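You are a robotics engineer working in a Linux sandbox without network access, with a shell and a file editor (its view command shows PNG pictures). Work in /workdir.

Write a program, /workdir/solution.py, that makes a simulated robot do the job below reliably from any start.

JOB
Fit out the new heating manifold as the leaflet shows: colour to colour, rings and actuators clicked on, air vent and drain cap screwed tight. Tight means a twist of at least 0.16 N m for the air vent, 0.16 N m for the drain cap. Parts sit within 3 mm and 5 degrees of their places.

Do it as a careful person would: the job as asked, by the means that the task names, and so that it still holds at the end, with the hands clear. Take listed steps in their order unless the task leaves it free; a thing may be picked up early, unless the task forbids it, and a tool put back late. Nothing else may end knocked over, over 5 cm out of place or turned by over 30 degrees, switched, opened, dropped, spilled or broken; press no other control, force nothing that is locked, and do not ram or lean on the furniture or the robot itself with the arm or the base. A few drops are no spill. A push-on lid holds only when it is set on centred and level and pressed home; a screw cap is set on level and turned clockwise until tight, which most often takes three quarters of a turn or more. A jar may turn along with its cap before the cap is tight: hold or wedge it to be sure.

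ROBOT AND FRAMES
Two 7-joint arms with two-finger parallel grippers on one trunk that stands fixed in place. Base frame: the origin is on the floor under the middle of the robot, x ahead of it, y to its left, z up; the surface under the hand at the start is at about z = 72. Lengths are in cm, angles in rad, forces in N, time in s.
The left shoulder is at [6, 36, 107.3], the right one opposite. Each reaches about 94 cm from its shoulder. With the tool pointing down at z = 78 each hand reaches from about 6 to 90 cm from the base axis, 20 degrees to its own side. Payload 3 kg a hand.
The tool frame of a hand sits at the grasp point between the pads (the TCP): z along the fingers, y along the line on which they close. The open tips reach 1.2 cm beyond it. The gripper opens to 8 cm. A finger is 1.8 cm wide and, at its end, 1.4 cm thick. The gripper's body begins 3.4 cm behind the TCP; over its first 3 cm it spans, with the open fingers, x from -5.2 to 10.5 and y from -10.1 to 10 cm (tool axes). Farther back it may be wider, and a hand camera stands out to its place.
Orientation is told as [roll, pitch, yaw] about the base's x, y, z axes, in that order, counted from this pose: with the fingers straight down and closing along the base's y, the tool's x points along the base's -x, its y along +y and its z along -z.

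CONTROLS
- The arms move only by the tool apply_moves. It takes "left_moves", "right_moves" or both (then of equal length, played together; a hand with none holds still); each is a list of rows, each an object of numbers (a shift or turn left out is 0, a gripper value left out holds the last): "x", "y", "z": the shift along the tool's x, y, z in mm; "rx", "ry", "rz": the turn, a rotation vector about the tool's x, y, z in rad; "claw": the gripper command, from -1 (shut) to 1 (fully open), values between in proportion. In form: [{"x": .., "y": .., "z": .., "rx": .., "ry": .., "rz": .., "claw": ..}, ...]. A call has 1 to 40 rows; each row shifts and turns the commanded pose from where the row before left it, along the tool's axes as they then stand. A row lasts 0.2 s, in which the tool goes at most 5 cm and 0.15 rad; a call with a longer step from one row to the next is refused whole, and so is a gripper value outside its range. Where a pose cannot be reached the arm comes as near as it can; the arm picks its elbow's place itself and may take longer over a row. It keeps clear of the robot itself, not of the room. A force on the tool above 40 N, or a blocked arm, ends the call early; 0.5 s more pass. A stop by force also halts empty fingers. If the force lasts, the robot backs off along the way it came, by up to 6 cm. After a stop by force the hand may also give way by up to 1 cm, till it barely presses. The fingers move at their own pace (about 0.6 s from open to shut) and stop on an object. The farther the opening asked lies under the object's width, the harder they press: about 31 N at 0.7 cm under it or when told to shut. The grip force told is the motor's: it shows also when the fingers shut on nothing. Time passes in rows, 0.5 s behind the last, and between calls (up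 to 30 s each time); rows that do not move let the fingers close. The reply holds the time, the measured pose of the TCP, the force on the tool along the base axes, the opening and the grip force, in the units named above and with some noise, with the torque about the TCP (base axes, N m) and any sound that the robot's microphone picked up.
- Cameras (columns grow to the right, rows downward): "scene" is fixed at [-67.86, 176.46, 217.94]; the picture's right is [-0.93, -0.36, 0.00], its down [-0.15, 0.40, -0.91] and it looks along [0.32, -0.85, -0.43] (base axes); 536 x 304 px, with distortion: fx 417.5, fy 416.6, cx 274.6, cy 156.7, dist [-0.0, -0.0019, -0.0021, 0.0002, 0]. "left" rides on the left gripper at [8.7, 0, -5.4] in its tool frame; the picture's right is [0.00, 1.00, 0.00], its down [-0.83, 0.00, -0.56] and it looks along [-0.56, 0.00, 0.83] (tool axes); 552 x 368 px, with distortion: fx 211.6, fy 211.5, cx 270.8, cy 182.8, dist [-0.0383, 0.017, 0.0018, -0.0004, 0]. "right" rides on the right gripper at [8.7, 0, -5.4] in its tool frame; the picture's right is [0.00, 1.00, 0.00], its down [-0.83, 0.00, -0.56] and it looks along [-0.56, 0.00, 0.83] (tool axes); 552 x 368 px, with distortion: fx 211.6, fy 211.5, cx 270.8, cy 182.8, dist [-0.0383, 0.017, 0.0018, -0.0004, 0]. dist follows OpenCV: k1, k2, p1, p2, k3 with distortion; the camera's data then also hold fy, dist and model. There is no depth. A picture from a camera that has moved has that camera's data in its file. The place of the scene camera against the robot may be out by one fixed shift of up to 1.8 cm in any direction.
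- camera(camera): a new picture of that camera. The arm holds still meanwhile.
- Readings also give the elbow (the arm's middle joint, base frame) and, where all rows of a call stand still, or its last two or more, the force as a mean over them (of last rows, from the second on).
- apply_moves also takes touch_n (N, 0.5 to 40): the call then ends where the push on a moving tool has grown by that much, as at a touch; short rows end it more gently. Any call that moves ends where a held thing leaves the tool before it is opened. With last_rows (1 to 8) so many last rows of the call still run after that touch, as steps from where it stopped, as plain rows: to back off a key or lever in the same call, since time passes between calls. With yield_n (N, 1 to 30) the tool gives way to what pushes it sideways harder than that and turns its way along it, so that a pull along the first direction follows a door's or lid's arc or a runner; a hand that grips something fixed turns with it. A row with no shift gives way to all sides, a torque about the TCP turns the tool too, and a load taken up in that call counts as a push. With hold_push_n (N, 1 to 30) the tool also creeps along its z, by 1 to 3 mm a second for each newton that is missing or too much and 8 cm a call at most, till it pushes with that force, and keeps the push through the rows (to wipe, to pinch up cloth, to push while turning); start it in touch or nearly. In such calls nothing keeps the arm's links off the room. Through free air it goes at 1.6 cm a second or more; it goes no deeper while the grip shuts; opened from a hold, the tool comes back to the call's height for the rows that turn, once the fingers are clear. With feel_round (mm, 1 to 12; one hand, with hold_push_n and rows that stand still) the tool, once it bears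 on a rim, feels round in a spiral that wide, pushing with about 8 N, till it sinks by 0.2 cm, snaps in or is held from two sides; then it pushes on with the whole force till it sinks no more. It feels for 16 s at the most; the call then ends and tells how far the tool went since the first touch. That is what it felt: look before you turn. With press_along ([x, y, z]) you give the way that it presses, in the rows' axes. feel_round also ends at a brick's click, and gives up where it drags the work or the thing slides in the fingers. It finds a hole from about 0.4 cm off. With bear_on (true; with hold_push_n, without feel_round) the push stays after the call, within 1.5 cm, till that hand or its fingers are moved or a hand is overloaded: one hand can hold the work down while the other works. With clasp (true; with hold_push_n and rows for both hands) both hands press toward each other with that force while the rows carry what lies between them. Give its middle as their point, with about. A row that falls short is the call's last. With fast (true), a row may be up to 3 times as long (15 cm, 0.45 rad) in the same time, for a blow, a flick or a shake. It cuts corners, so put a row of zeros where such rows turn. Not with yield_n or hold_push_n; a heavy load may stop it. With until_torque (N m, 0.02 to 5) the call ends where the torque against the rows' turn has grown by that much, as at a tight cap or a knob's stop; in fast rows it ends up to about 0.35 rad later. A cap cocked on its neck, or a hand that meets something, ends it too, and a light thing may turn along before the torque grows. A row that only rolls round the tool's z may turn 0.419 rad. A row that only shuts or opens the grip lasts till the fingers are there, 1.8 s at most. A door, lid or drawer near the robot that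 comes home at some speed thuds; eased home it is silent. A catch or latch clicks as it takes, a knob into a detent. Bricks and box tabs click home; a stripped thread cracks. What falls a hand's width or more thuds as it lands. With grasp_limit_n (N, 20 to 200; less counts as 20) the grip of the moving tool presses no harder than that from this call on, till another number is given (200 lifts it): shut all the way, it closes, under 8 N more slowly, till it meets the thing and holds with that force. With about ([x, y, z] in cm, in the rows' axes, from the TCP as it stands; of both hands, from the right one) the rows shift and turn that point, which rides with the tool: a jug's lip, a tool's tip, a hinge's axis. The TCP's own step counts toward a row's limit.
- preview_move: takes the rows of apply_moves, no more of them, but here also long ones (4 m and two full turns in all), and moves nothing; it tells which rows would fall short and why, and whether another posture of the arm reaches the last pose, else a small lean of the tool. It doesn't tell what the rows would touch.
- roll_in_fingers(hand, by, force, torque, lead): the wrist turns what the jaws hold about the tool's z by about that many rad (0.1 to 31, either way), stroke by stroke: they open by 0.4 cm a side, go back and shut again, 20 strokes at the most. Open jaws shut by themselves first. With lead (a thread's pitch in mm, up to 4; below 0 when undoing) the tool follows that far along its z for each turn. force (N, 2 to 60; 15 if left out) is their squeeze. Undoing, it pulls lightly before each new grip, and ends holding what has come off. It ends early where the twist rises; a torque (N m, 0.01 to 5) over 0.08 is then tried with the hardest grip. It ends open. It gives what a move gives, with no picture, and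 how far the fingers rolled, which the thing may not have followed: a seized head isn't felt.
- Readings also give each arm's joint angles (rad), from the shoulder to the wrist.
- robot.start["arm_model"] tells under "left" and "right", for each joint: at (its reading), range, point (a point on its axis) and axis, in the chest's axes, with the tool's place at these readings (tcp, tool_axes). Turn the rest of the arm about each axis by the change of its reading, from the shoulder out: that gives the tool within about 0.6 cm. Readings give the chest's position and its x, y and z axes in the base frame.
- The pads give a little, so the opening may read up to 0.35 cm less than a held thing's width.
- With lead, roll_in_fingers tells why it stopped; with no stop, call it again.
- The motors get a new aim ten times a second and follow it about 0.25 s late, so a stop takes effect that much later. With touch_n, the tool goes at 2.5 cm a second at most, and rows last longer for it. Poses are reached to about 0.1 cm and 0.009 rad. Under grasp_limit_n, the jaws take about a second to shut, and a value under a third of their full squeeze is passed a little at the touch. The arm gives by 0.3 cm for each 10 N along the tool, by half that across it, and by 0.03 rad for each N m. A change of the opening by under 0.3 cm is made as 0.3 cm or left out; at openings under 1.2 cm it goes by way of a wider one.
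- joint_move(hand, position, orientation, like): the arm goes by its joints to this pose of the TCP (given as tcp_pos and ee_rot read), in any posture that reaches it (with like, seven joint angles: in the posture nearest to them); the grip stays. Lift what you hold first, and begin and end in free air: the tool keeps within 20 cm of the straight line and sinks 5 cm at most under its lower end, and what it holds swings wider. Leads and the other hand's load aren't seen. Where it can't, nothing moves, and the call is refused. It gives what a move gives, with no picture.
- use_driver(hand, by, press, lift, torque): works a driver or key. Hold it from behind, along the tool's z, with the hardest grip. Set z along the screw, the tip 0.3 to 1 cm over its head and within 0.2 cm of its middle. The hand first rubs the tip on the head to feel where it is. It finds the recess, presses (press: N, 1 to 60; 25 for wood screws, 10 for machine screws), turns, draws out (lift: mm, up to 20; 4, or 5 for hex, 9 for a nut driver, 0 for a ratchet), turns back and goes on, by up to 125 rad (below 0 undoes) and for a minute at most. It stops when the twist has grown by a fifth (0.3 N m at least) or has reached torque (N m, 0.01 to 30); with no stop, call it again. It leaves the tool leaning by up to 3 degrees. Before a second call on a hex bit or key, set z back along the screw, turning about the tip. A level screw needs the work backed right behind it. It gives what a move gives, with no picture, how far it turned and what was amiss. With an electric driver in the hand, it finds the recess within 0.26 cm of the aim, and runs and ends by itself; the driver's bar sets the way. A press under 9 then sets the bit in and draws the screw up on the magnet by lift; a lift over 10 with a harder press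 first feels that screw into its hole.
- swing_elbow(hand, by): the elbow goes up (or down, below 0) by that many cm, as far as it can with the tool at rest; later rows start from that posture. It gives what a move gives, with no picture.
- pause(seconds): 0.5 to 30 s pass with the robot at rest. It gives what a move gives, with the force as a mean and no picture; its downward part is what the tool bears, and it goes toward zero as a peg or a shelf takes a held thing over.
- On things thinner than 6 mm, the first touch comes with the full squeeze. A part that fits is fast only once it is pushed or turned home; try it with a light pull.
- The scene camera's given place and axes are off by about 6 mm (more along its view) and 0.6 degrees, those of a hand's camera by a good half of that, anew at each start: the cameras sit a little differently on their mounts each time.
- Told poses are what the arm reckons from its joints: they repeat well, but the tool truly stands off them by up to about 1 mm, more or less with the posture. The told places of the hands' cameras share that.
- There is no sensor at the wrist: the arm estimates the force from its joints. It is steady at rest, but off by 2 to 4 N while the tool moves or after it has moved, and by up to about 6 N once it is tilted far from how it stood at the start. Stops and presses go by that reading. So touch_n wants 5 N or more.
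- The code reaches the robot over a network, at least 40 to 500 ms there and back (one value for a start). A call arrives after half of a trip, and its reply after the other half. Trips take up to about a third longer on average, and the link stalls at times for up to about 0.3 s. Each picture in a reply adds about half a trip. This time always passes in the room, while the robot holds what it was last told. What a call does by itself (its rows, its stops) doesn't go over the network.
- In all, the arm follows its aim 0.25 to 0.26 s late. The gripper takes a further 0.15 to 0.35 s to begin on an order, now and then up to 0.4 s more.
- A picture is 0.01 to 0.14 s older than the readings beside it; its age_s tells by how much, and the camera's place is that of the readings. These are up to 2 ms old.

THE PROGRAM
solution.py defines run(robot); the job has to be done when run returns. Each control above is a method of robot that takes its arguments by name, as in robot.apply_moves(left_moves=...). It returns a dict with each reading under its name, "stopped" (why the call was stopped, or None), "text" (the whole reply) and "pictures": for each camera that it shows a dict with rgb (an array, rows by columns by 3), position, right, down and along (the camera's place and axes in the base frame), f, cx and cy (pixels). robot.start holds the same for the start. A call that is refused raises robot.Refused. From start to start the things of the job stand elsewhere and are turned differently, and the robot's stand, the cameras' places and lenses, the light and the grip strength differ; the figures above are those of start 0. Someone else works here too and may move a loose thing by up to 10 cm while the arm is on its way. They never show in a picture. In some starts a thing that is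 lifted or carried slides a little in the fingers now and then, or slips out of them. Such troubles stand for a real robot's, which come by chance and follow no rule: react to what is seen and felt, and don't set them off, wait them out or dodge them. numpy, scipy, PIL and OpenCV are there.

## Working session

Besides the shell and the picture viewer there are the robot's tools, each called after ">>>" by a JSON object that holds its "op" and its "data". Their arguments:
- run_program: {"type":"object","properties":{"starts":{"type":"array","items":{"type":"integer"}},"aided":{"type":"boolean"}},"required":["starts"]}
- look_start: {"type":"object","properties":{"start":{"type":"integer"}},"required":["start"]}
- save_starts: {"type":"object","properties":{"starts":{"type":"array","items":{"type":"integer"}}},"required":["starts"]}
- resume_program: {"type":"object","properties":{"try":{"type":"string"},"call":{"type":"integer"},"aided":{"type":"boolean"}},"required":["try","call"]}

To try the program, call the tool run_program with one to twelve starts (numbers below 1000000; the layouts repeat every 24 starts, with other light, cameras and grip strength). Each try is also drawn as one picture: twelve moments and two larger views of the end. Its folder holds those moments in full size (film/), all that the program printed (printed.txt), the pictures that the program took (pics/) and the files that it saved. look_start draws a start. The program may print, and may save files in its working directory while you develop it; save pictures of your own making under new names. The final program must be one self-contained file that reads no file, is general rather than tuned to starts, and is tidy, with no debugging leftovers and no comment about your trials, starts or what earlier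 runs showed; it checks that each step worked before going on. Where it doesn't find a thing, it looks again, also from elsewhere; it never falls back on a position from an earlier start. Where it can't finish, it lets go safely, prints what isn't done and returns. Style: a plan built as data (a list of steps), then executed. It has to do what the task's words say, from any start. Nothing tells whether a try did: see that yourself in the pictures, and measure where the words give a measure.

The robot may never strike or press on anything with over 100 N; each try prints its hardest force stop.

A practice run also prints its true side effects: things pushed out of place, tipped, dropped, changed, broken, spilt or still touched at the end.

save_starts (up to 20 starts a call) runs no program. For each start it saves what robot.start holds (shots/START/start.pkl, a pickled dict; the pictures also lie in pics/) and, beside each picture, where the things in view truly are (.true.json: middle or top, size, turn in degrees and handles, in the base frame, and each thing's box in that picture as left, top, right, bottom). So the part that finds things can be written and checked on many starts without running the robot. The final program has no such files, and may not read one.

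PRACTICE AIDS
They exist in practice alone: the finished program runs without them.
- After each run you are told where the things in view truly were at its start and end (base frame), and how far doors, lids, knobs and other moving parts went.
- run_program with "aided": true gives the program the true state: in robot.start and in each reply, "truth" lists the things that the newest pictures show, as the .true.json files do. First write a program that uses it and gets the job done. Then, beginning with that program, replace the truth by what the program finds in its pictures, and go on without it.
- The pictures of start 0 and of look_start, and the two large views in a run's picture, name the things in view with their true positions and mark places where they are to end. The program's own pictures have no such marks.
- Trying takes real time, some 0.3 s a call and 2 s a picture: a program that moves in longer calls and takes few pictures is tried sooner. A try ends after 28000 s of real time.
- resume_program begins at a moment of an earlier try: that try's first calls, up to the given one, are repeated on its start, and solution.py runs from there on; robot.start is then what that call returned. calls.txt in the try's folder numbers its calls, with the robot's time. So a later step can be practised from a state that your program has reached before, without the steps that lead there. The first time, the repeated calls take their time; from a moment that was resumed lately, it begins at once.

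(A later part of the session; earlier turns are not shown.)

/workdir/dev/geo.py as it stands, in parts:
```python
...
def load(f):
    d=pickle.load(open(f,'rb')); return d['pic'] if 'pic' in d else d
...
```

>>> {"op": "run_program", "data": {"starts": [0,3,4,7,9,11,13,15,16,17,25,34], "aided": true}}

```text
start 0: the program ran to its end; ended at 47 s after 30 calls; force stops 0; side effects: none; picture: runs/011_start0/film.png
truly, at the start (base frame, cm): valve insert middle [76.1, 25.7, 74.4], turned -174.0 degrees; flow meter middle [61.2, -22.5, 75.7], turned -26.0 degrees; valve insert middle [67.7, 17.6, 74.4], turned -11.0 degrees; flow meter middle [71.4, -28.0, 75.7], turned -90.0 degrees; valve insert middle [80.3, 17.4, 74.4], turned 26.0 degrees; flow meter middle [75.7, -31.7, 75.7], turned 101.0 degrees; valve insert middle [83.4, 24.9, 74.4], turned 171.0 degrees; flow meter middle [85.0, -28.0, 75.7], turned -90.0 degrees; blue thermometer middle [69.3, 29.8, 74.3], turned -91.0 degrees; red thermometer middle [81.9, 32.8, 74.3], turned -34.0 degrees; red actuator middle [78.2, -41.6, 75.5], turned -90.0 degrees; locking ring middle [73.2, 15.8, 73.7], turned -178.0 degrees; yellow actuator middle [64.5, -37.1, 74.8], turned 29.0 degrees; locking ring middle [68.4, 23.3, 73.7], turned -17.0 degrees; green actuator middle [85.0, -41.6, 75.5], turned -90.0 degrees; locking ring middle [90.8, 19.0, 72.8], turned 95.0 degrees
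truly, at the end (base frame, cm): valve insert middle [76.1, 25.7, 74.4], turned -174.0 degrees; flow meter middle [61.2, -22.5, 75.7], turned -26.0 degrees; valve insert middle [67.7, 17.6, 74.4], turned -11.0 degrees; flow meter middle [71.4, -28.0, 75.7], turned -90.0 degrees; valve insert middle [80.3, 17.4, 74.4], turned 26.0 degrees; flow meter middle [75.7, -31.7, 75.7], turned 101.0 degrees; valve insert middle [83.4, 24.9, 74.4], turned 171.0 degrees; flow meter middle [85.0, -28.0, 75.7], turned -90.0 degrees; blue thermometer middle [69.3, 29.8, 74.3], turned -91.0 degrees; red thermometer middle [81.9, 32.8, 74.3], turned -34.0 degrees; red actuator middle [78.2, -41.6, 75.5], turned -90.0 degrees; locking ring middle [73.2, 15.8, 73.7], turned -178.0 degrees; yellow actuator middle [64.5, -37.1, 74.8], turned 29.0 degrees; locking ring middle [68.4, 23.3, 73.7], turned -17.0 degrees; green actuator middle [85.0, -41.6, 75.5], turned -90.0 degrees; locking ring middle [90.8, 19.0, 72.8], turned 95.0 degrees

start 3: the program ran to its end; ended at 48 s after 30 calls; force stops 0; side effects: none; picture: runs/011_start3/film.png
truly, at the start (base frame, cm): valve insert middle [62.5, 29.0, 74.4], turned 21.0 degrees; flow meter middle [61.0, -22.7, 75.7], turned 124.0 degrees; valve insert middle [71.4, 28.0, 74.4], turned -90.0 degrees; flow meter middle [73.8, -20.1, 75.7], turned 29.0 degrees; valve insert middle [86.5, 37.7, 74.4], turned -175.0 degrees; flow meter middle [78.2, -18.0, 75.7], turned -90.0 degrees; valve insert middle [67.0, 29.9, 74.4], turned 5.0 degrees; flow meter middle [83.1, -24.1, 75.7], turned -111.0 degrees; blue thermometer middle [62.9, 19.2, 74.3], turned -93.0 degrees; red thermometer middle [85.3, 48.0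, 73.4], turned -143.0 degrees; red actuator middle [78.2, -31.6, 75.5], turned -90.0 degrees; locking ring middle [64.6, 34.8, 73.7], turned -90.0 degrees; yellow actuator middle [62.1, -28.4, 74.8], turned 72.0 degrees; locking ring middle [87.2, 29.8, 73.7], turned -122.0 degrees; green actuator middle [67.7, -22.7, 74.8], turned 67.0 degrees; locking ring middle [80.2, 32.1, 73.7], turned 18.0 degrees
truly, at the end (base frame, cm): valve insert middle [62.5, 29.0, 74.4], turned 21.0 degrees; flow meter middle [61.0, -22.7, 75.7], turned 124.0 degrees; valve insert middle [71.4, 28.0, 74.4], turned -90.0 degrees; flow meter middle [73.8, -20.1, 75.7], turned 29.0 degrees; valve insert middle [86.5, 37.7, 74.4], turned -175.0 degrees; flow meter middle [78.2, -18.0, 75.7], turned -90.0 degrees; valve insert middle [67.0, 29.9, 74.4], turned 5.0 degrees; flow meter middle [83.1, -24.1, 75.7], turned -111.0 degrees; blue thermometer middle [62.9, 19.2, 74.3], turned -93.0 degrees; red thermometer middle [85.3, 48.0, 73.4], turned -143.0 degrees; red actuator middle [78.2, -31.6, 75.5], turned -90.0 degrees; locking ring middle [64.6, 34.8, 73.7], turned -90.0 degrees; yellow actuator middle [62.1, -28.4, 74.8], turned 72.0 degrees; locking ring middle [87.2, 29.8, 73.7], turned -122.0 degrees; green actuator middle [67.7, -22.7, 74.8], turned 67.0 degrees; locking ring middle [80.2, 32.1, 73.7], turned 18.0 degrees

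start 4: the program ran to its end; ended at 60 s after 30 calls; force stops 0; side effects: none; picture: runs/011_start4/film.png
truly, at the start (base frame, cm): valve insert middle [66.7, 23.3, 74.4], turned -15.0 degrees; flow meter middle [68.3, -8.7, 75.7], turned -13.0 degrees; valve insert middle [71.4, 23.0, 74.4], turned -90.0 degrees; flow meter middle [71.2, -31.9, 75.7], turned 68.0 degrees; valve insert middle [76.3, 23.9, 74.4], turned -45.0 degrees; flow meter middle [71.9, -28.0, 75.7], turned 176.0 degrees; valve insert middle [90.6, 26.5, 73.0], turned 96.0 degrees; flow meter middle [85.0, -23.0, 75.7], turned -90.0 degrees; blue thermometer middle [66.1, 38.5, 74.3], turned -139.0 degrees; red thermometer middle [83.5, 47.0, 73.4], turned 150.0 degrees; red actuator middle [77.7, -39.6, 74.8], turned 12.0 degrees; locking ring middle [63.8, 31.1, 73.7], turned 35.0 degrees; yellow actuator middle [65.4, -18.4, 74.8], turned 11.0 degrees; locking ring middle [71.4, 29.8, 73.7], turned -90.0 degrees; green actuator middle [85.0, -36.6, 75.5], turned -90.0 degrees; locking ring middle [78.2, 29.8, 73.7], turned -90.0 degrees
truly, at the end (base frame, cm): valve insert middle [66.7, 23.3, 74.4], turned -15.0 degrees; flow meter middle [68.3, -8.7, 75.7], turned -13.0 degrees; valve insert middle [71.4, 23.0, 74.4], turned -90.0 degrees; flow meter middle [71.2, -31.9, 75.7], turned 68.0 degrees; valve insert middle [76.3, 23.9, 74.4], turned -45.0 degrees; flow meter middle [71.9, -28.0, 75.7], turned 176.0 degrees; valve insert middle [90.6, 26.5, 73.0], turned 96.0 degrees; flow meter middle [85.0, -23.0, 75.7], turned -90.0 degrees; blue thermometer middle [66.1, 38.5, 74.3], turned -139.0 degrees; red thermometer middle [83.5, 47.0, 73.4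], turned 150.0 degrees; red actuator middle [77.7, -39.6, 74.8], turned 12.0 degrees; locking ring middle [63.8, 31.1, 73.7], turned 35.0 degrees; yellow actuator middle [65.4, -18.4, 74.8], turned 11.0 degrees; locking ring middle [71.4, 29.8, 73.7], turned -90.0 degrees; green actuator middle [85.0, -36.6, 75.5], turned -90.0 degrees; locking ring middle [78.2, 29.8, 73.7], turned -90.0 degrees
go [80 28 92] 50.1 [80.08, 28.29, 92.04] [0.005, 0.152, 0.005] F [-2.0, 0.9, 0.4] T [0.09, -0.1, 0.11] w 8.0

start 7: the program ran to its end; ended at 44 s after 30 calls; force stops 0; side effects: none; picture: runs/011_start7/film.png
truly, at the start (base frame, cm): valve insert middle [91.3, 24.4, 73.5], turned -46.0 degrees; flow meter middle [61.5, -14.0, 75.7], turned 93.0 degrees; valve insert middle [90.2, 19.7, 73.5], turned -172.0 degrees; flow meter middle [72.5, -30.3, 75.7], turned 78.0 degrees; valve insert middle [82.4, 16.3, 74.4], turned 7.0 degrees; flow meter middle [67.7, -28.7, 75.7], turned -36.0 degrees; valve insert middle [82.3, 21.0, 74.4], turned 167.0 degrees; flow meter middle [85.0, -28.0, 75.7], turned -90.0 degrees; blue thermometer middle [63.2, 34.6, 74.3], turned -110.0 degrees; red thermometer middle [77.6, 40.9, 73.4], turned 132.0 degrees; red actuator middle [78.2, -41.6, 75.5], turned -90.0 degrees; locking ring middle [74.1, 16.5, 73.7], turned -75.0 degrees; yellow actuator middle [62.6, -34.6, 74.8], turned -128.0 degrees; locking ring middle [71.4, 24.8, 73.7], turned -90.0 degrees; green actuator middle [85.0, -41.6, 75.5], turned -90.0 degrees; locking ring middle [68.7, 18.6, 73.7], turned -130.0 degrees
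truly, at the end (base frame, cm): valve insert middle [91.3, 24.4, 73.5], turned -46.0 degrees; flow meter middle [61.5, -14.0, 75.7], turned 93.0 degrees; valve insert middle [90.2, 19.7, 73.5], turned -172.0 degrees; flow meter middle [72.5, -30.3, 75.7], turned 78.0 degrees; valve insert middle [82.4, 16.3, 74.4], turned 7.0 degrees; flow meter middle [67.7, -28.7, 75.7], turned -36.0 degrees; valve insert middle [82.3, 21.0, 74.4], turned 167.0 degrees; flow meter middle [85.0, -28.0, 75.7], turned -90.0 degrees; blue thermometer middle [63.2, 34.6, 74.3], turned -110.0 degrees; red thermometer middle [77.6, 40.9, 73.4], turned 132.0 degrees; red actuator middle [78.2, -41.6, 75.5], turned -90.0 degrees; locking ring middle [74.1, 16.5, 73.7], turned -75.0 degrees; yellow actuator middle [62.6, -34.6, 74.8], turned -128.0 degrees; locking ring middle [71.4, 24.8, 73.7], turned -90.0 degrees; green actuator middle [85.0, -41.6, 75.5], turned -90.0 degrees; locking ring middle [68.7, 18.6, 73.7], turned -130.0 degrees

start 9: the program ran to its end; ended at 43 s after 30 calls; force stops 0; side effects: none; picture: runs/011_start9/film.png
truly, at the start (base frame, cm): valve insert middle [64.6, 23.0, 74.4], turned -90.0 degrees; flow meter middle [64.3, -4.6, 75.7], turned 130.0 degrees; valve insert middle [84.0, 27.6, 74.4], turned 27.0 degrees; flow meter middle [69.6, -26.2, 75.7], turned 165.0 degrees; valve insert middle [88.5, 31.9, 74.4], turned -178.0 degrees; flow meter middle [69.5, -32.2, 75.7], turned 5.0 degrees; valve insert middle [81.7, 20.9, 74.4], turned -23.0 degrees; flow meter middle [83.1, -24.3, 75.7], turned 6.0 degrees; blue thermometer middle [69.9, 33.6, 74.3], turned -157.0 degrees; red thermometer middle [75.5, 42.2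, 73.8], turned -177.0 degrees; red actuator middle [79.3, -37.5, 74.8], turned 54.0 degrees; locking ring middle [64.6, 29.8, 73.7], turned -90.0 degrees; yellow actuator middle [64.5, -34.8, 74.8], turned 42.0 degrees; locking ring middle [70.0, 27.3, 73.7], turned 40.0 degrees; green actuator middle [85.0, -36.6, 75.5], turned -90.0 degrees; locking ring middle [76.6, 25.2, 73.7], turned -126.0 degrees
truly, at the end (base frame, cm): flow meter middle [64.3, -4.6, 75.7], turned 130.0 degrees; valve insert middle [84.0, 27.6, 74.4], turned 27.0 degrees; flow meter middle [69.6, -26.2, 75.7], turned 165.0 degrees; valve insert middle [88.5, 31.9, 74.4], turned -178.0 degrees; flow meter middle [69.5, -32.2, 75.7], turned 5.0 degrees; valve insert middle [81.7, 20.9, 74.4], turned -23.0 degrees; flow meter middle [83.1, -24.3, 75.7], turned 6.0 degrees; blue thermometer middle [69.9, 33.6, 74.3], turned -157.0 degrees; red thermometer middle [75.5, 42.2, 73.8], turned -177.0 degrees; red actuator middle [79.3, -37.5, 74.8], turned 54.0 degrees; locking ring middle [64.6, 29.8, 73.7], turned -90.0 degrees; yellow actuator middle [64.5, -34.8, 74.8], turned 42.0 degrees; locking ring middle [70.0, 27.3, 73.7], turned 40.0 degrees; green actuator middle [85.0, -36.6, 75.5], turned -90.0 degrees; locking ring middle [76.6, 25.2, 73.7], turned -126.0 degrees; blue actuator middle [71.4, -36.6, 75.5], turned -90.0 degrees

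start 11: the program ran to its end; ended at 46 s after 30 calls; force stops 0; side effects: none; picture: runs/011_start11/film.png
truly, at the start (base frame, cm): valve insert middle [62.4, 28.9, 74.4], turned 14.0 degrees; flow meter middle [66.8, -16.1, 75.7], turned -140.0 degrees; valve insert middle [91.5, 25.5, 73.5], turned 75.0 degrees; flow meter middle [71.4, -23.0, 75.7], turned -90.0 degrees; valve insert middle [70.7, 24.9, 74.4], turned 125.0 degrees; flow meter middle [67.7, -24.7, 75.7], turned -167.0 degrees; valve insert middle [92.3, 28.7, 73.0], turned 162.0 degrees; flow meter middle [78.3, -25.3, 75.7], turned 130.0 degrees; blue thermometer middle [77.3, 34.7, 74.3], turned 172.0 degrees; red thermometer middle [82.7, 44.5, 73.4], turned -153.0 degrees; red actuator middle [78.2, -36.6, 75.5], turned -90.0 degrees; locking ring middle [66.5, 30.1, 73.7], turned 0.0 degrees; yellow actuator middle [64.8, -29.9, 74.8], turned 164.0 degrees; locking ring middle [71.4, 29.8, 73.7], turned -90.0 degrees; green actuator middle [84.4, -28.3, 74.8], turned 146.0 degrees; locking ring middle [78.4, 26.2, 73.7], turned -102.0 degrees
truly, at the end (base frame, cm): valve insert middle [62.4, 28.9, 74.4], turned 14.0 degrees; flow meter middle [66.8, -16.1, 75.7], turned -140.0 degrees; valve insert middle [91.5, 25.5, 73.5], turned 75.0 degrees; flow meter middle [71.4, -23.0, 75.7], turned -90.0 degrees; valve insert middle [70.7, 24.9, 74.4], turned 125.0 degrees; flow meter middle [67.7, -24.7, 75.7], turned -167.0 degrees; valve insert middle [92.3, 28.7, 73.0], turned 162.0 degrees; flow meter middle [78.3, -25.3, 75.7], turned 130.0 degrees; blue thermometer middle [77.3, 34.7, 74.3], turned 172.0 degrees; red thermometer middle [82.7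, 44.5, 73.4], turned -153.0 degrees; red actuator middle [78.2, -36.6, 75.5], turned -90.0 degrees; locking ring middle [66.5, 30.1, 73.7], turned 0.0 degrees; yellow actuator middle [64.8, -29.9, 74.8], turned 164.0 degrees; locking ring middle [71.4, 29.8, 73.7], turned -90.0 degrees; green actuator middle [84.4, -28.3, 74.8], turned 146.0 degrees; locking ring middle [78.4, 26.2, 73.7], turned -102.0 degrees

start 13: the program ran to its end; ended at 47 s after 30 calls; force stops 0; side effects: none; picture: runs/011_start13/film.png
truly, at the start (base frame, cm): valve insert middle [71.1, 30.5, 74.4], turned 144.0 degrees; flow meter middle [65.9, -7.8, 75.7], turned 124.0 degrees; valve insert middle [92.0, 34.5, 73.5], turned -93.0 degrees; flow meter middle [71.4, -18.0, 75.7], turned -90.0 degrees; valve insert middle [78.2, 28.0, 74.4], turned -90.0 degrees; flow meter middle [78.2, -18.0, 75.7], turned -90.0 degrees; valve insert middle [73.3, 26.4, 74.4], turned 84.0 degrees; flow meter middle [83.4, -20.6, 75.7], turned -87.0 degrees; blue thermometer middle [66.1, 43.7, 74.3], turned -149.0 degrees; red thermometer middle [83.6, 45.4, 73.4], turned 80.0 degrees; red actuator middle [79.3, -33.9, 74.8], turned -47.0 degrees; locking ring middle [64.6, 34.8, 73.7], turned -90.0 degrees; yellow actuator middle [63.1, -26.7, 74.8], turned 180.0 degrees; locking ring middle [70.4, 36.9, 73.7], turned -79.0 degrees; green actuator middle [84.0, -27.3, 74.8], turned 161.0 degrees; locking ring middle [78.2, 34.8, 73.7], turned -90.0 degrees
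truly, at the end (base frame, cm): valve insert middle [71.1, 30.5, 74.4], turned 144.0 degrees; flow meter middle [65.9, -7.8, 75.7], turned 124.0 degrees; valve insert middle [92.0, 34.5, 73.5], turned -93.0 degrees; flow meter middle [71.4, -18.0, 75.7], turned -90.0 degrees; valve insert middle [78.2, 28.0, 74.4], turned -90.0 degrees; flow meter middle [78.2, -18.0, 75.7], turned -90.0 degrees; valve insert middle [73.3, 26.4, 74.4], turned 84.0 degrees; blue thermometer middle [66.1, 43.7, 74.3], turned -149.0 degrees; red thermometer middle [83.6, 45.4, 73.4], turned 80.0 degrees; red actuator middle [79.3, -33.9, 74.8], turned -47.0 degrees; locking ring middle [64.6, 34.8, 73.7], turned -90.0 degrees; yellow actuator middle [63.1, -26.7, 74.8], turned 180.0 degrees; locking ring middle [70.4, 36.9, 73.7], turned -79.0 degrees; green actuator middle [84.0, -27.3, 74.8], turned 161.0 degrees; locking ring middle [78.2, 34.8, 73.7], turned -90.0 degrees; blue actuator middle [71.4, -31.6, 75.5], turned -90.0 degrees

start 15: the program ran to its end; ended at 42 s after 30 calls; force stops 0; side effects: none; picture: runs/011_start15/film.png
truly, at the start (base frame, cm): valve insert middle [64.6, 28.0, 74.4], turned -90.0 degrees; flow meter middle [63.4, -2.8, 75.7], turned 168.0 degrees; valve insert middle [71.9, 30.5, 74.4], turned -120.0 degrees; flow meter middle [74.5, -17.5, 75.7], turned 127.0 degrees; valve insert middle [81.5, 27.0, 74.4], turned 21.0 degrees; flow meter middle [84.2, -23.0, 75.7], turned -138.0 degrees; valve insert middle [91.4, 31.2, 73.5], turned 67.0 degrees; flow meter middle [85.0, -18.0, 75.7], turned -90.0 degrees; blue thermometer middle [67.1, 41.6, 74.3], turned -10.0 degrees; red thermometer middle [78.1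, 46.5, 73.8], turned -173.0 degrees; red actuator middle [78.2, -31.6, 75.5], turned -90.0 degrees; locking ring middle [63.4, 33.7, 73.7], turned 141.0 degrees; yellow actuator middle [61.2, -33.3, 74.8], turned 52.0 degrees; locking ring middle [74.6, 36.3, 73.7], turned -17.0 degrees; green actuator middle [85.0, -31.6, 75.5], turned -90.0 degrees; locking ring middle [83.1, 33.9, 73.7], turned 27.0 degrees
truly, at the end (base frame, cm): valve insert middle [64.6, 28.0, 74.4], turned -90.0 degrees; flow meter middle [63.4, -2.8, 75.7], turned 168.0 degrees; valve insert middle [71.9, 30.5, 74.4], turned -120.0 degrees; flow meter middle [74.5, -17.5, 75.7], turned 127.0 degrees; valve insert middle [81.5, 27.0, 74.4], turned 21.0 degrees; flow meter middle [84.2, -23.0, 75.7], turned -138.0 degrees; valve insert middle [91.4, 31.2, 73.5], turned 67.0 degrees; flow meter middle [85.0, -18.0, 75.7], turned -90.0 degrees; blue thermometer middle [67.1, 41.6, 74.3], turned -10.0 degrees; red thermometer middle [78.1, 46.5, 73.8], turned -173.0 degrees; red actuator middle [78.2, -31.6, 75.5], turned -90.0 degrees; locking ring middle [63.4, 33.7, 73.7], turned 141.0 degrees; yellow actuator middle [61.2, -33.3, 74.8], turned 52.0 degrees; locking ring middle [74.6, 36.3, 73.7], turned -17.0 degrees; green actuator middle [85.0, -31.6, 75.5], turned -90.0 degrees; locking ring middle [83.1, 33.9, 73.7], turned 27.0 degrees

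start 16: the program ran to its end; ended at 51 s after 30 calls; force stops 0; side effects: none; picture: runs/011_start16/film.png
truly, at the start (base frame, cm): valve insert middle [65.5, 20.2, 74.4], turned -161.0 degrees; flow meter middle [64.4, 2.8, 75.7], turned -65.0 degrees; valve insert middle [92.5, 24.3, 73.0], turned 27.0 degrees; flow meter middle [71.4, -28.0, 75.7], turned -90.0 degrees; valve insert middle [78.2, 18.0, 74.4], turned -90.0 degrees; flow meter middle [83.8, -32.0, 75.7], turned -5.0 degrees; valve insert middle [85.0, 18.0, 74.4], turned -90.0 degrees; flow meter middle [85.0, -28.0, 75.7], turned -90.0 degrees; blue thermometer middle [60.8, 30.1, 74.3], turned -108.0 degrees; red thermometer middle [84.1, 40.1, 73.4], turned -70.0 degrees; red actuator middle [78.2, -38.4, 74.8], turned -29.0 degrees; locking ring middle [64.6, 24.8, 73.7], turned -90.0 degrees; yellow actuator middle [64.7, -16.4, 74.8], turned -14.0 degrees; locking ring middle [71.4, 24.8, 73.7], turned -90.0 degrees; green actuator middle [85.0, -41.6, 75.5], turned -90.0 degrees; locking ring middle [76.7, 22.6, 73.7], turned 52.0 degrees
truly, at the end (base frame, cm): valve insert middle [65.5, 20.2, 74.4], turned -161.0 degrees; flow meter middle [64.4, 2.8, 75.7], turned -65.0 degrees; valve insert middle [92.5, 24.3, 73.0], turned 27.0 degrees; flow meter middle [71.4, -28.0, 75.7], turned -90.0 degrees; valve insert middle [78.2, 18.0, 74.4], turned -90.0 degrees; flow meter middle [83.8, -32.0, 75.7], turned -5.0 degrees; valve insert middle [85.0, 18.0, 74.4], turned -90.0 degrees; flow meter middle [85.0, -28.0, 75.7], turned -90.0 degrees; blue thermometer middle [60.8, 30.1, 74.3], turned -108.0 degrees; red thermometer middle [84.1, 40.1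, 73.4], turned -70.0 degrees; red actuator middle [78.2, -38.4, 74.8], turned -29.0 degrees; locking ring middle [64.6, 24.8, 73.7], turned -90.0 degrees; yellow actuator middle [64.7, -16.4, 74.8], turned -14.0 degrees; locking ring middle [71.4, 24.8, 73.7], turned -90.0 degrees; green actuator middle [85.0, -41.6, 75.5], turned -90.0 degrees; locking ring middle [76.7, 22.6, 73.7], turned 52.0 degrees

start 17: the program ran to its end; ended at 44 s after 30 calls; force stops 0; side effects: none; picture: runs/011_start17/film.png
truly, at the start (base frame, cm): valve insert middle [65.2, 30.9, 74.4], turned 6.0 degrees; flow meter middle [61.2, -30.4, 75.7], turned 173.0 degrees; valve insert middle [69.7, 25.8, 74.4], turned -8.0 degrees; flow meter middle [67.5, -27.0, 75.7], turned 23.0 degrees; valve insert middle [91.0, 30.2, 73.5], turned -115.0 degrees; flow meter middle [74.9, -18.9, 75.7], turned -173.0 degrees; valve insert middle [69.5, 30.7, 74.4], turned -2.0 degrees; flow meter middle [82.5, -19.2, 75.7], turned 79.0 degrees; blue thermometer middle [88.3, 44.9, 74.3], turned 88.0 degrees; red thermometer middle [74.1, 41.1, 74.3], turned 4.0 degrees; red actuator middle [75.5, -34.2, 74.8], turned -69.0 degrees; locking ring middle [76.5, 30.3, 73.7], turned 156.0 degrees; yellow actuator middle [61.6, -23.2, 74.8], turned -102.0 degrees; locking ring middle [66.7, 36.8, 73.7], turned 158.0 degrees; green actuator middle [84.7, -32.7, 74.8], turned 104.0 degrees; locking ring middle [91.6, 37.0, 72.8], turned 38.0 degrees
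truly, at the end (base frame, cm): valve insert middle [65.2, 30.9, 74.4], turned 6.0 degrees; flow meter middle [61.2, -30.4, 75.7], turned 173.0 degrees; valve insert middle [69.7, 25.8, 74.4], turned -8.0 degrees; flow meter middle [67.5, -27.0, 75.7], turned 23.0 degrees; valve insert middle [91.0, 30.2, 73.5], turned -115.0 degrees; flow meter middle [74.9, -18.9, 75.7], turned -173.0 degrees; valve insert middle [69.5, 30.7, 74.4], turned -2.0 degrees; flow meter middle [82.5, -19.2, 75.7], turned 79.0 degrees; blue thermometer middle [88.3, 44.9, 74.3], turned 88.0 degrees; red thermometer middle [74.1, 41.1, 74.3], turned 4.0 degrees; red actuator middle [75.5, -34.2, 74.8], turned -69.0 degrees; locking ring middle [76.5, 30.3, 73.7], turned 156.0 degrees; yellow actuator middle [61.6, -23.2, 74.8], turned -102.0 degrees; locking ring middle [66.7, 36.8, 73.7], turned 158.0 degrees; green actuator middle [84.7, -32.7, 74.8], turned 104.0 degrees; locking ring middle [91.6, 37.0, 72.8], turned 38.0 degrees

start 25: the program ran to its end; ended at 46 s after 30 calls; force stops 0; side effects: none; picture: runs/011_start25/film.png
truly, at the start (base frame, cm): valve insert middle [66.6, 23.8, 74.4], turned -99.0 degrees; flow meter middle [65.4, -32.8, 75.7], turned 108.0 degrees; valve insert middle [71.3, 26.8, 74.4], turned 147.0 degrees; flow meter middle [71.4, -23.0, 75.7], turned -90.0 degrees; valve insert middle [79.1, 26.4, 74.4], turned -4.0 degrees; flow meter middle [76.3, -25.5, 75.7], turned 64.0 degrees; valve insert middle [83.1, 24.1, 74.4], turned 56.0 degrees; flow meter middle [85.0, -23.0, 75.7], turned -90.0 degrees; blue thermometer middle [61.9, 18.8, 74.3], turned -89.0 degrees; red thermometer middle [78.5, 38.5, 74.3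], turned -24.0 degrees; red actuator middle [78.2, -36.6, 75.5], turned -90.0 degrees; locking ring middle [62.4, 31.2, 73.7], turned 44.0 degrees; yellow actuator middle [64.0, -8.7, 74.8], turned 101.0 degrees; locking ring middle [90.2, 25.1, 73.3], turned -119.0 degrees; green actuator middle [85.0, -36.6, 75.5], turned -90.0 degrees; locking ring middle [79.9, 31.1, 73.7], turned 14.0 degrees
truly, at the end (base frame, cm): flow meter middle [65.4, -32.8, 75.7], turned 108.0 degrees; valve insert middle [71.3, 26.8, 74.4], turned 147.0 degrees; flow meter middle [71.4, -23.0, 75.7], turned -90.0 degrees; valve insert middle [79.1, 26.4, 74.4], turned -4.0 degrees; flow meter middle [76.3, -25.5, 75.7], turned 64.0 degrees; valve insert middle [83.1, 24.1, 74.4], turned 56.0 degrees; blue thermometer middle [61.9, 18.8, 74.3], turned -89.0 degrees; red thermometer middle [78.5, 38.5, 74.3], turned -24.0 degrees; red actuator middle [78.2, -36.6, 75.5], turned -90.0 degrees; locking ring middle [62.4, 31.2, 73.7], turned 44.0 degrees; yellow actuator middle [64.0, -8.7, 74.8], turned 101.0 degrees; locking ring middle [90.2, 25.1, 73.3], turned -119.0 degrees; green actuator middle [85.0, -36.6, 75.5], turned -90.0 degrees; locking ring middle [79.9, 31.1, 73.7], turned 14.0 degrees; blue actuator middle [71.0, -35.5, 74.8], turned 81.0 degrees; locking ring middle [91.5, 30.9, 72.8], turned -19.0 degrees

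start 34: the program ran to its end; ended at 42 s after 30 calls; force stops 0; side effects: none; picture: runs/011_start34/film.png
truly, at the start (base frame, cm): valve insert middle [79.5, 27.6, 74.4], turned -84.0 degrees; flow meter middle [67.3, -14.6, 75.7], turned -114.0 degrees; valve insert middle [69.1, 23.5, 74.4], turned 10.0 degrees; flow meter middle [67.1, -22.6, 75.7], turned 144.0 degrees; valve insert middle [90.6, 29.4, 73.0], turned 177.0 degrees; flow meter middle [76.1, -22.4, 75.7], turned -74.0 degrees; valve insert middle [85.0, 23.0, 74.4], turned -90.0 degrees; flow meter middle [85.0, -23.0, 75.7], turned -90.0 degrees; blue thermometer middle [67.6, 37.6, 74.3], turned -73.0 degrees; red thermometer middle [76.9, 46.9, 73.4], turned -155.0 degrees; red actuator middle [80.5, -36.5, 74.8], turned 36.0 degrees; locking ring middle [64.6, 29.8, 73.7], turned -90.0 degrees; yellow actuator middle [61.1, -31.6, 74.8], turned -43.0 degrees; locking ring middle [75.2, 20.8, 73.7], turned 124.0 degrees; green actuator middle [74.6, -27.9, 74.8], turned 83.0 degrees; locking ring middle [78.3, 31.8, 73.7], turned 87.0 degrees
truly, at the end (base frame, cm): valve insert middle [79.5, 27.6, 74.4], turned -84.0 degrees; flow meter middle [67.3, -14.6, 75.7], turned -114.0 degrees; valve insert middle [69.1, 23.5, 74.4], turned 10.0 degrees; flow meter middle [67.1, -22.6, 75.7], turned 144.0 degrees; valve insert middle [90.6, 29.4, 73.0], turned 177.0 degrees; flow meter middle [76.1, -22.4, 75.7], turned -74.0 degrees; valve insert middle [85.0, 23.0, 74.4], turned -90.0 degrees; flow meter middle [85.0, -23.0, 75.7], turned -90.0 degrees; blue thermometer middle [67.6, 37.6, 74.3], turned -73.0 degrees; red thermometer middle [76.9, 46.9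, 73.4], turned -155.0 degrees; red actuator middle [80.5, -36.5, 74.8], turned 36.0 degrees; locking ring middle [64.6, 29.8, 73.7], turned -90.0 degrees; yellow actuator middle [61.1, -31.6, 74.8], turned -43.0 degrees; locking ring middle [75.2, 20.8, 73.7], turned 124.0 degrees; green actuator middle [74.6, -27.9, 74.8], turned 83.0 degrees; locking ring middle [78.3, 31.8, 73.7], turned 87.0 degrees
```

```bash
cd /workdir
cat > dev/data.py <<'EOF'
import pickle, glob, cv2, json
def survey(s):
    out=pickle.load(open(sorted(glob.glob(f'/workdir/runs/*_start{s}/survey.pkl'))[-1],'rb'))
    for o in out: o['pic']['rgb']=cv2.imdecode(o['pic']['rgb'],1)
    return out
STARTS=[0,3,4,7,9,11,13,15,16,17,25,34]
DY={0:-5,1:0,2:5,3:5,4:0,5:0,6:5,7:-5,8:-5,9:0,10:0,11:0,12:8,13:5,14:0,15:5,16:-5,17:5,18:0,19:-8}
EOF
python3 -c "
import sys; sys.path.insert(0,'dev')
from data import *; import numpy as np
S=survey(7); ims=[cv2.resize(cv2.rotate(o['pic']['rgb'],cv2.ROTATE_180),None,fx=.72,fy=.72,interpolation=cv2.INTER_AREA) for o in S]; ims+= [ims[0]*0]*2
cv2.imwrite('tmp/a.png',np.vstack([np.hstack(ims[i:i+4]) for i in (0,4,8,12)])[:,:,::-1])
"
```

```text
(no output)
```

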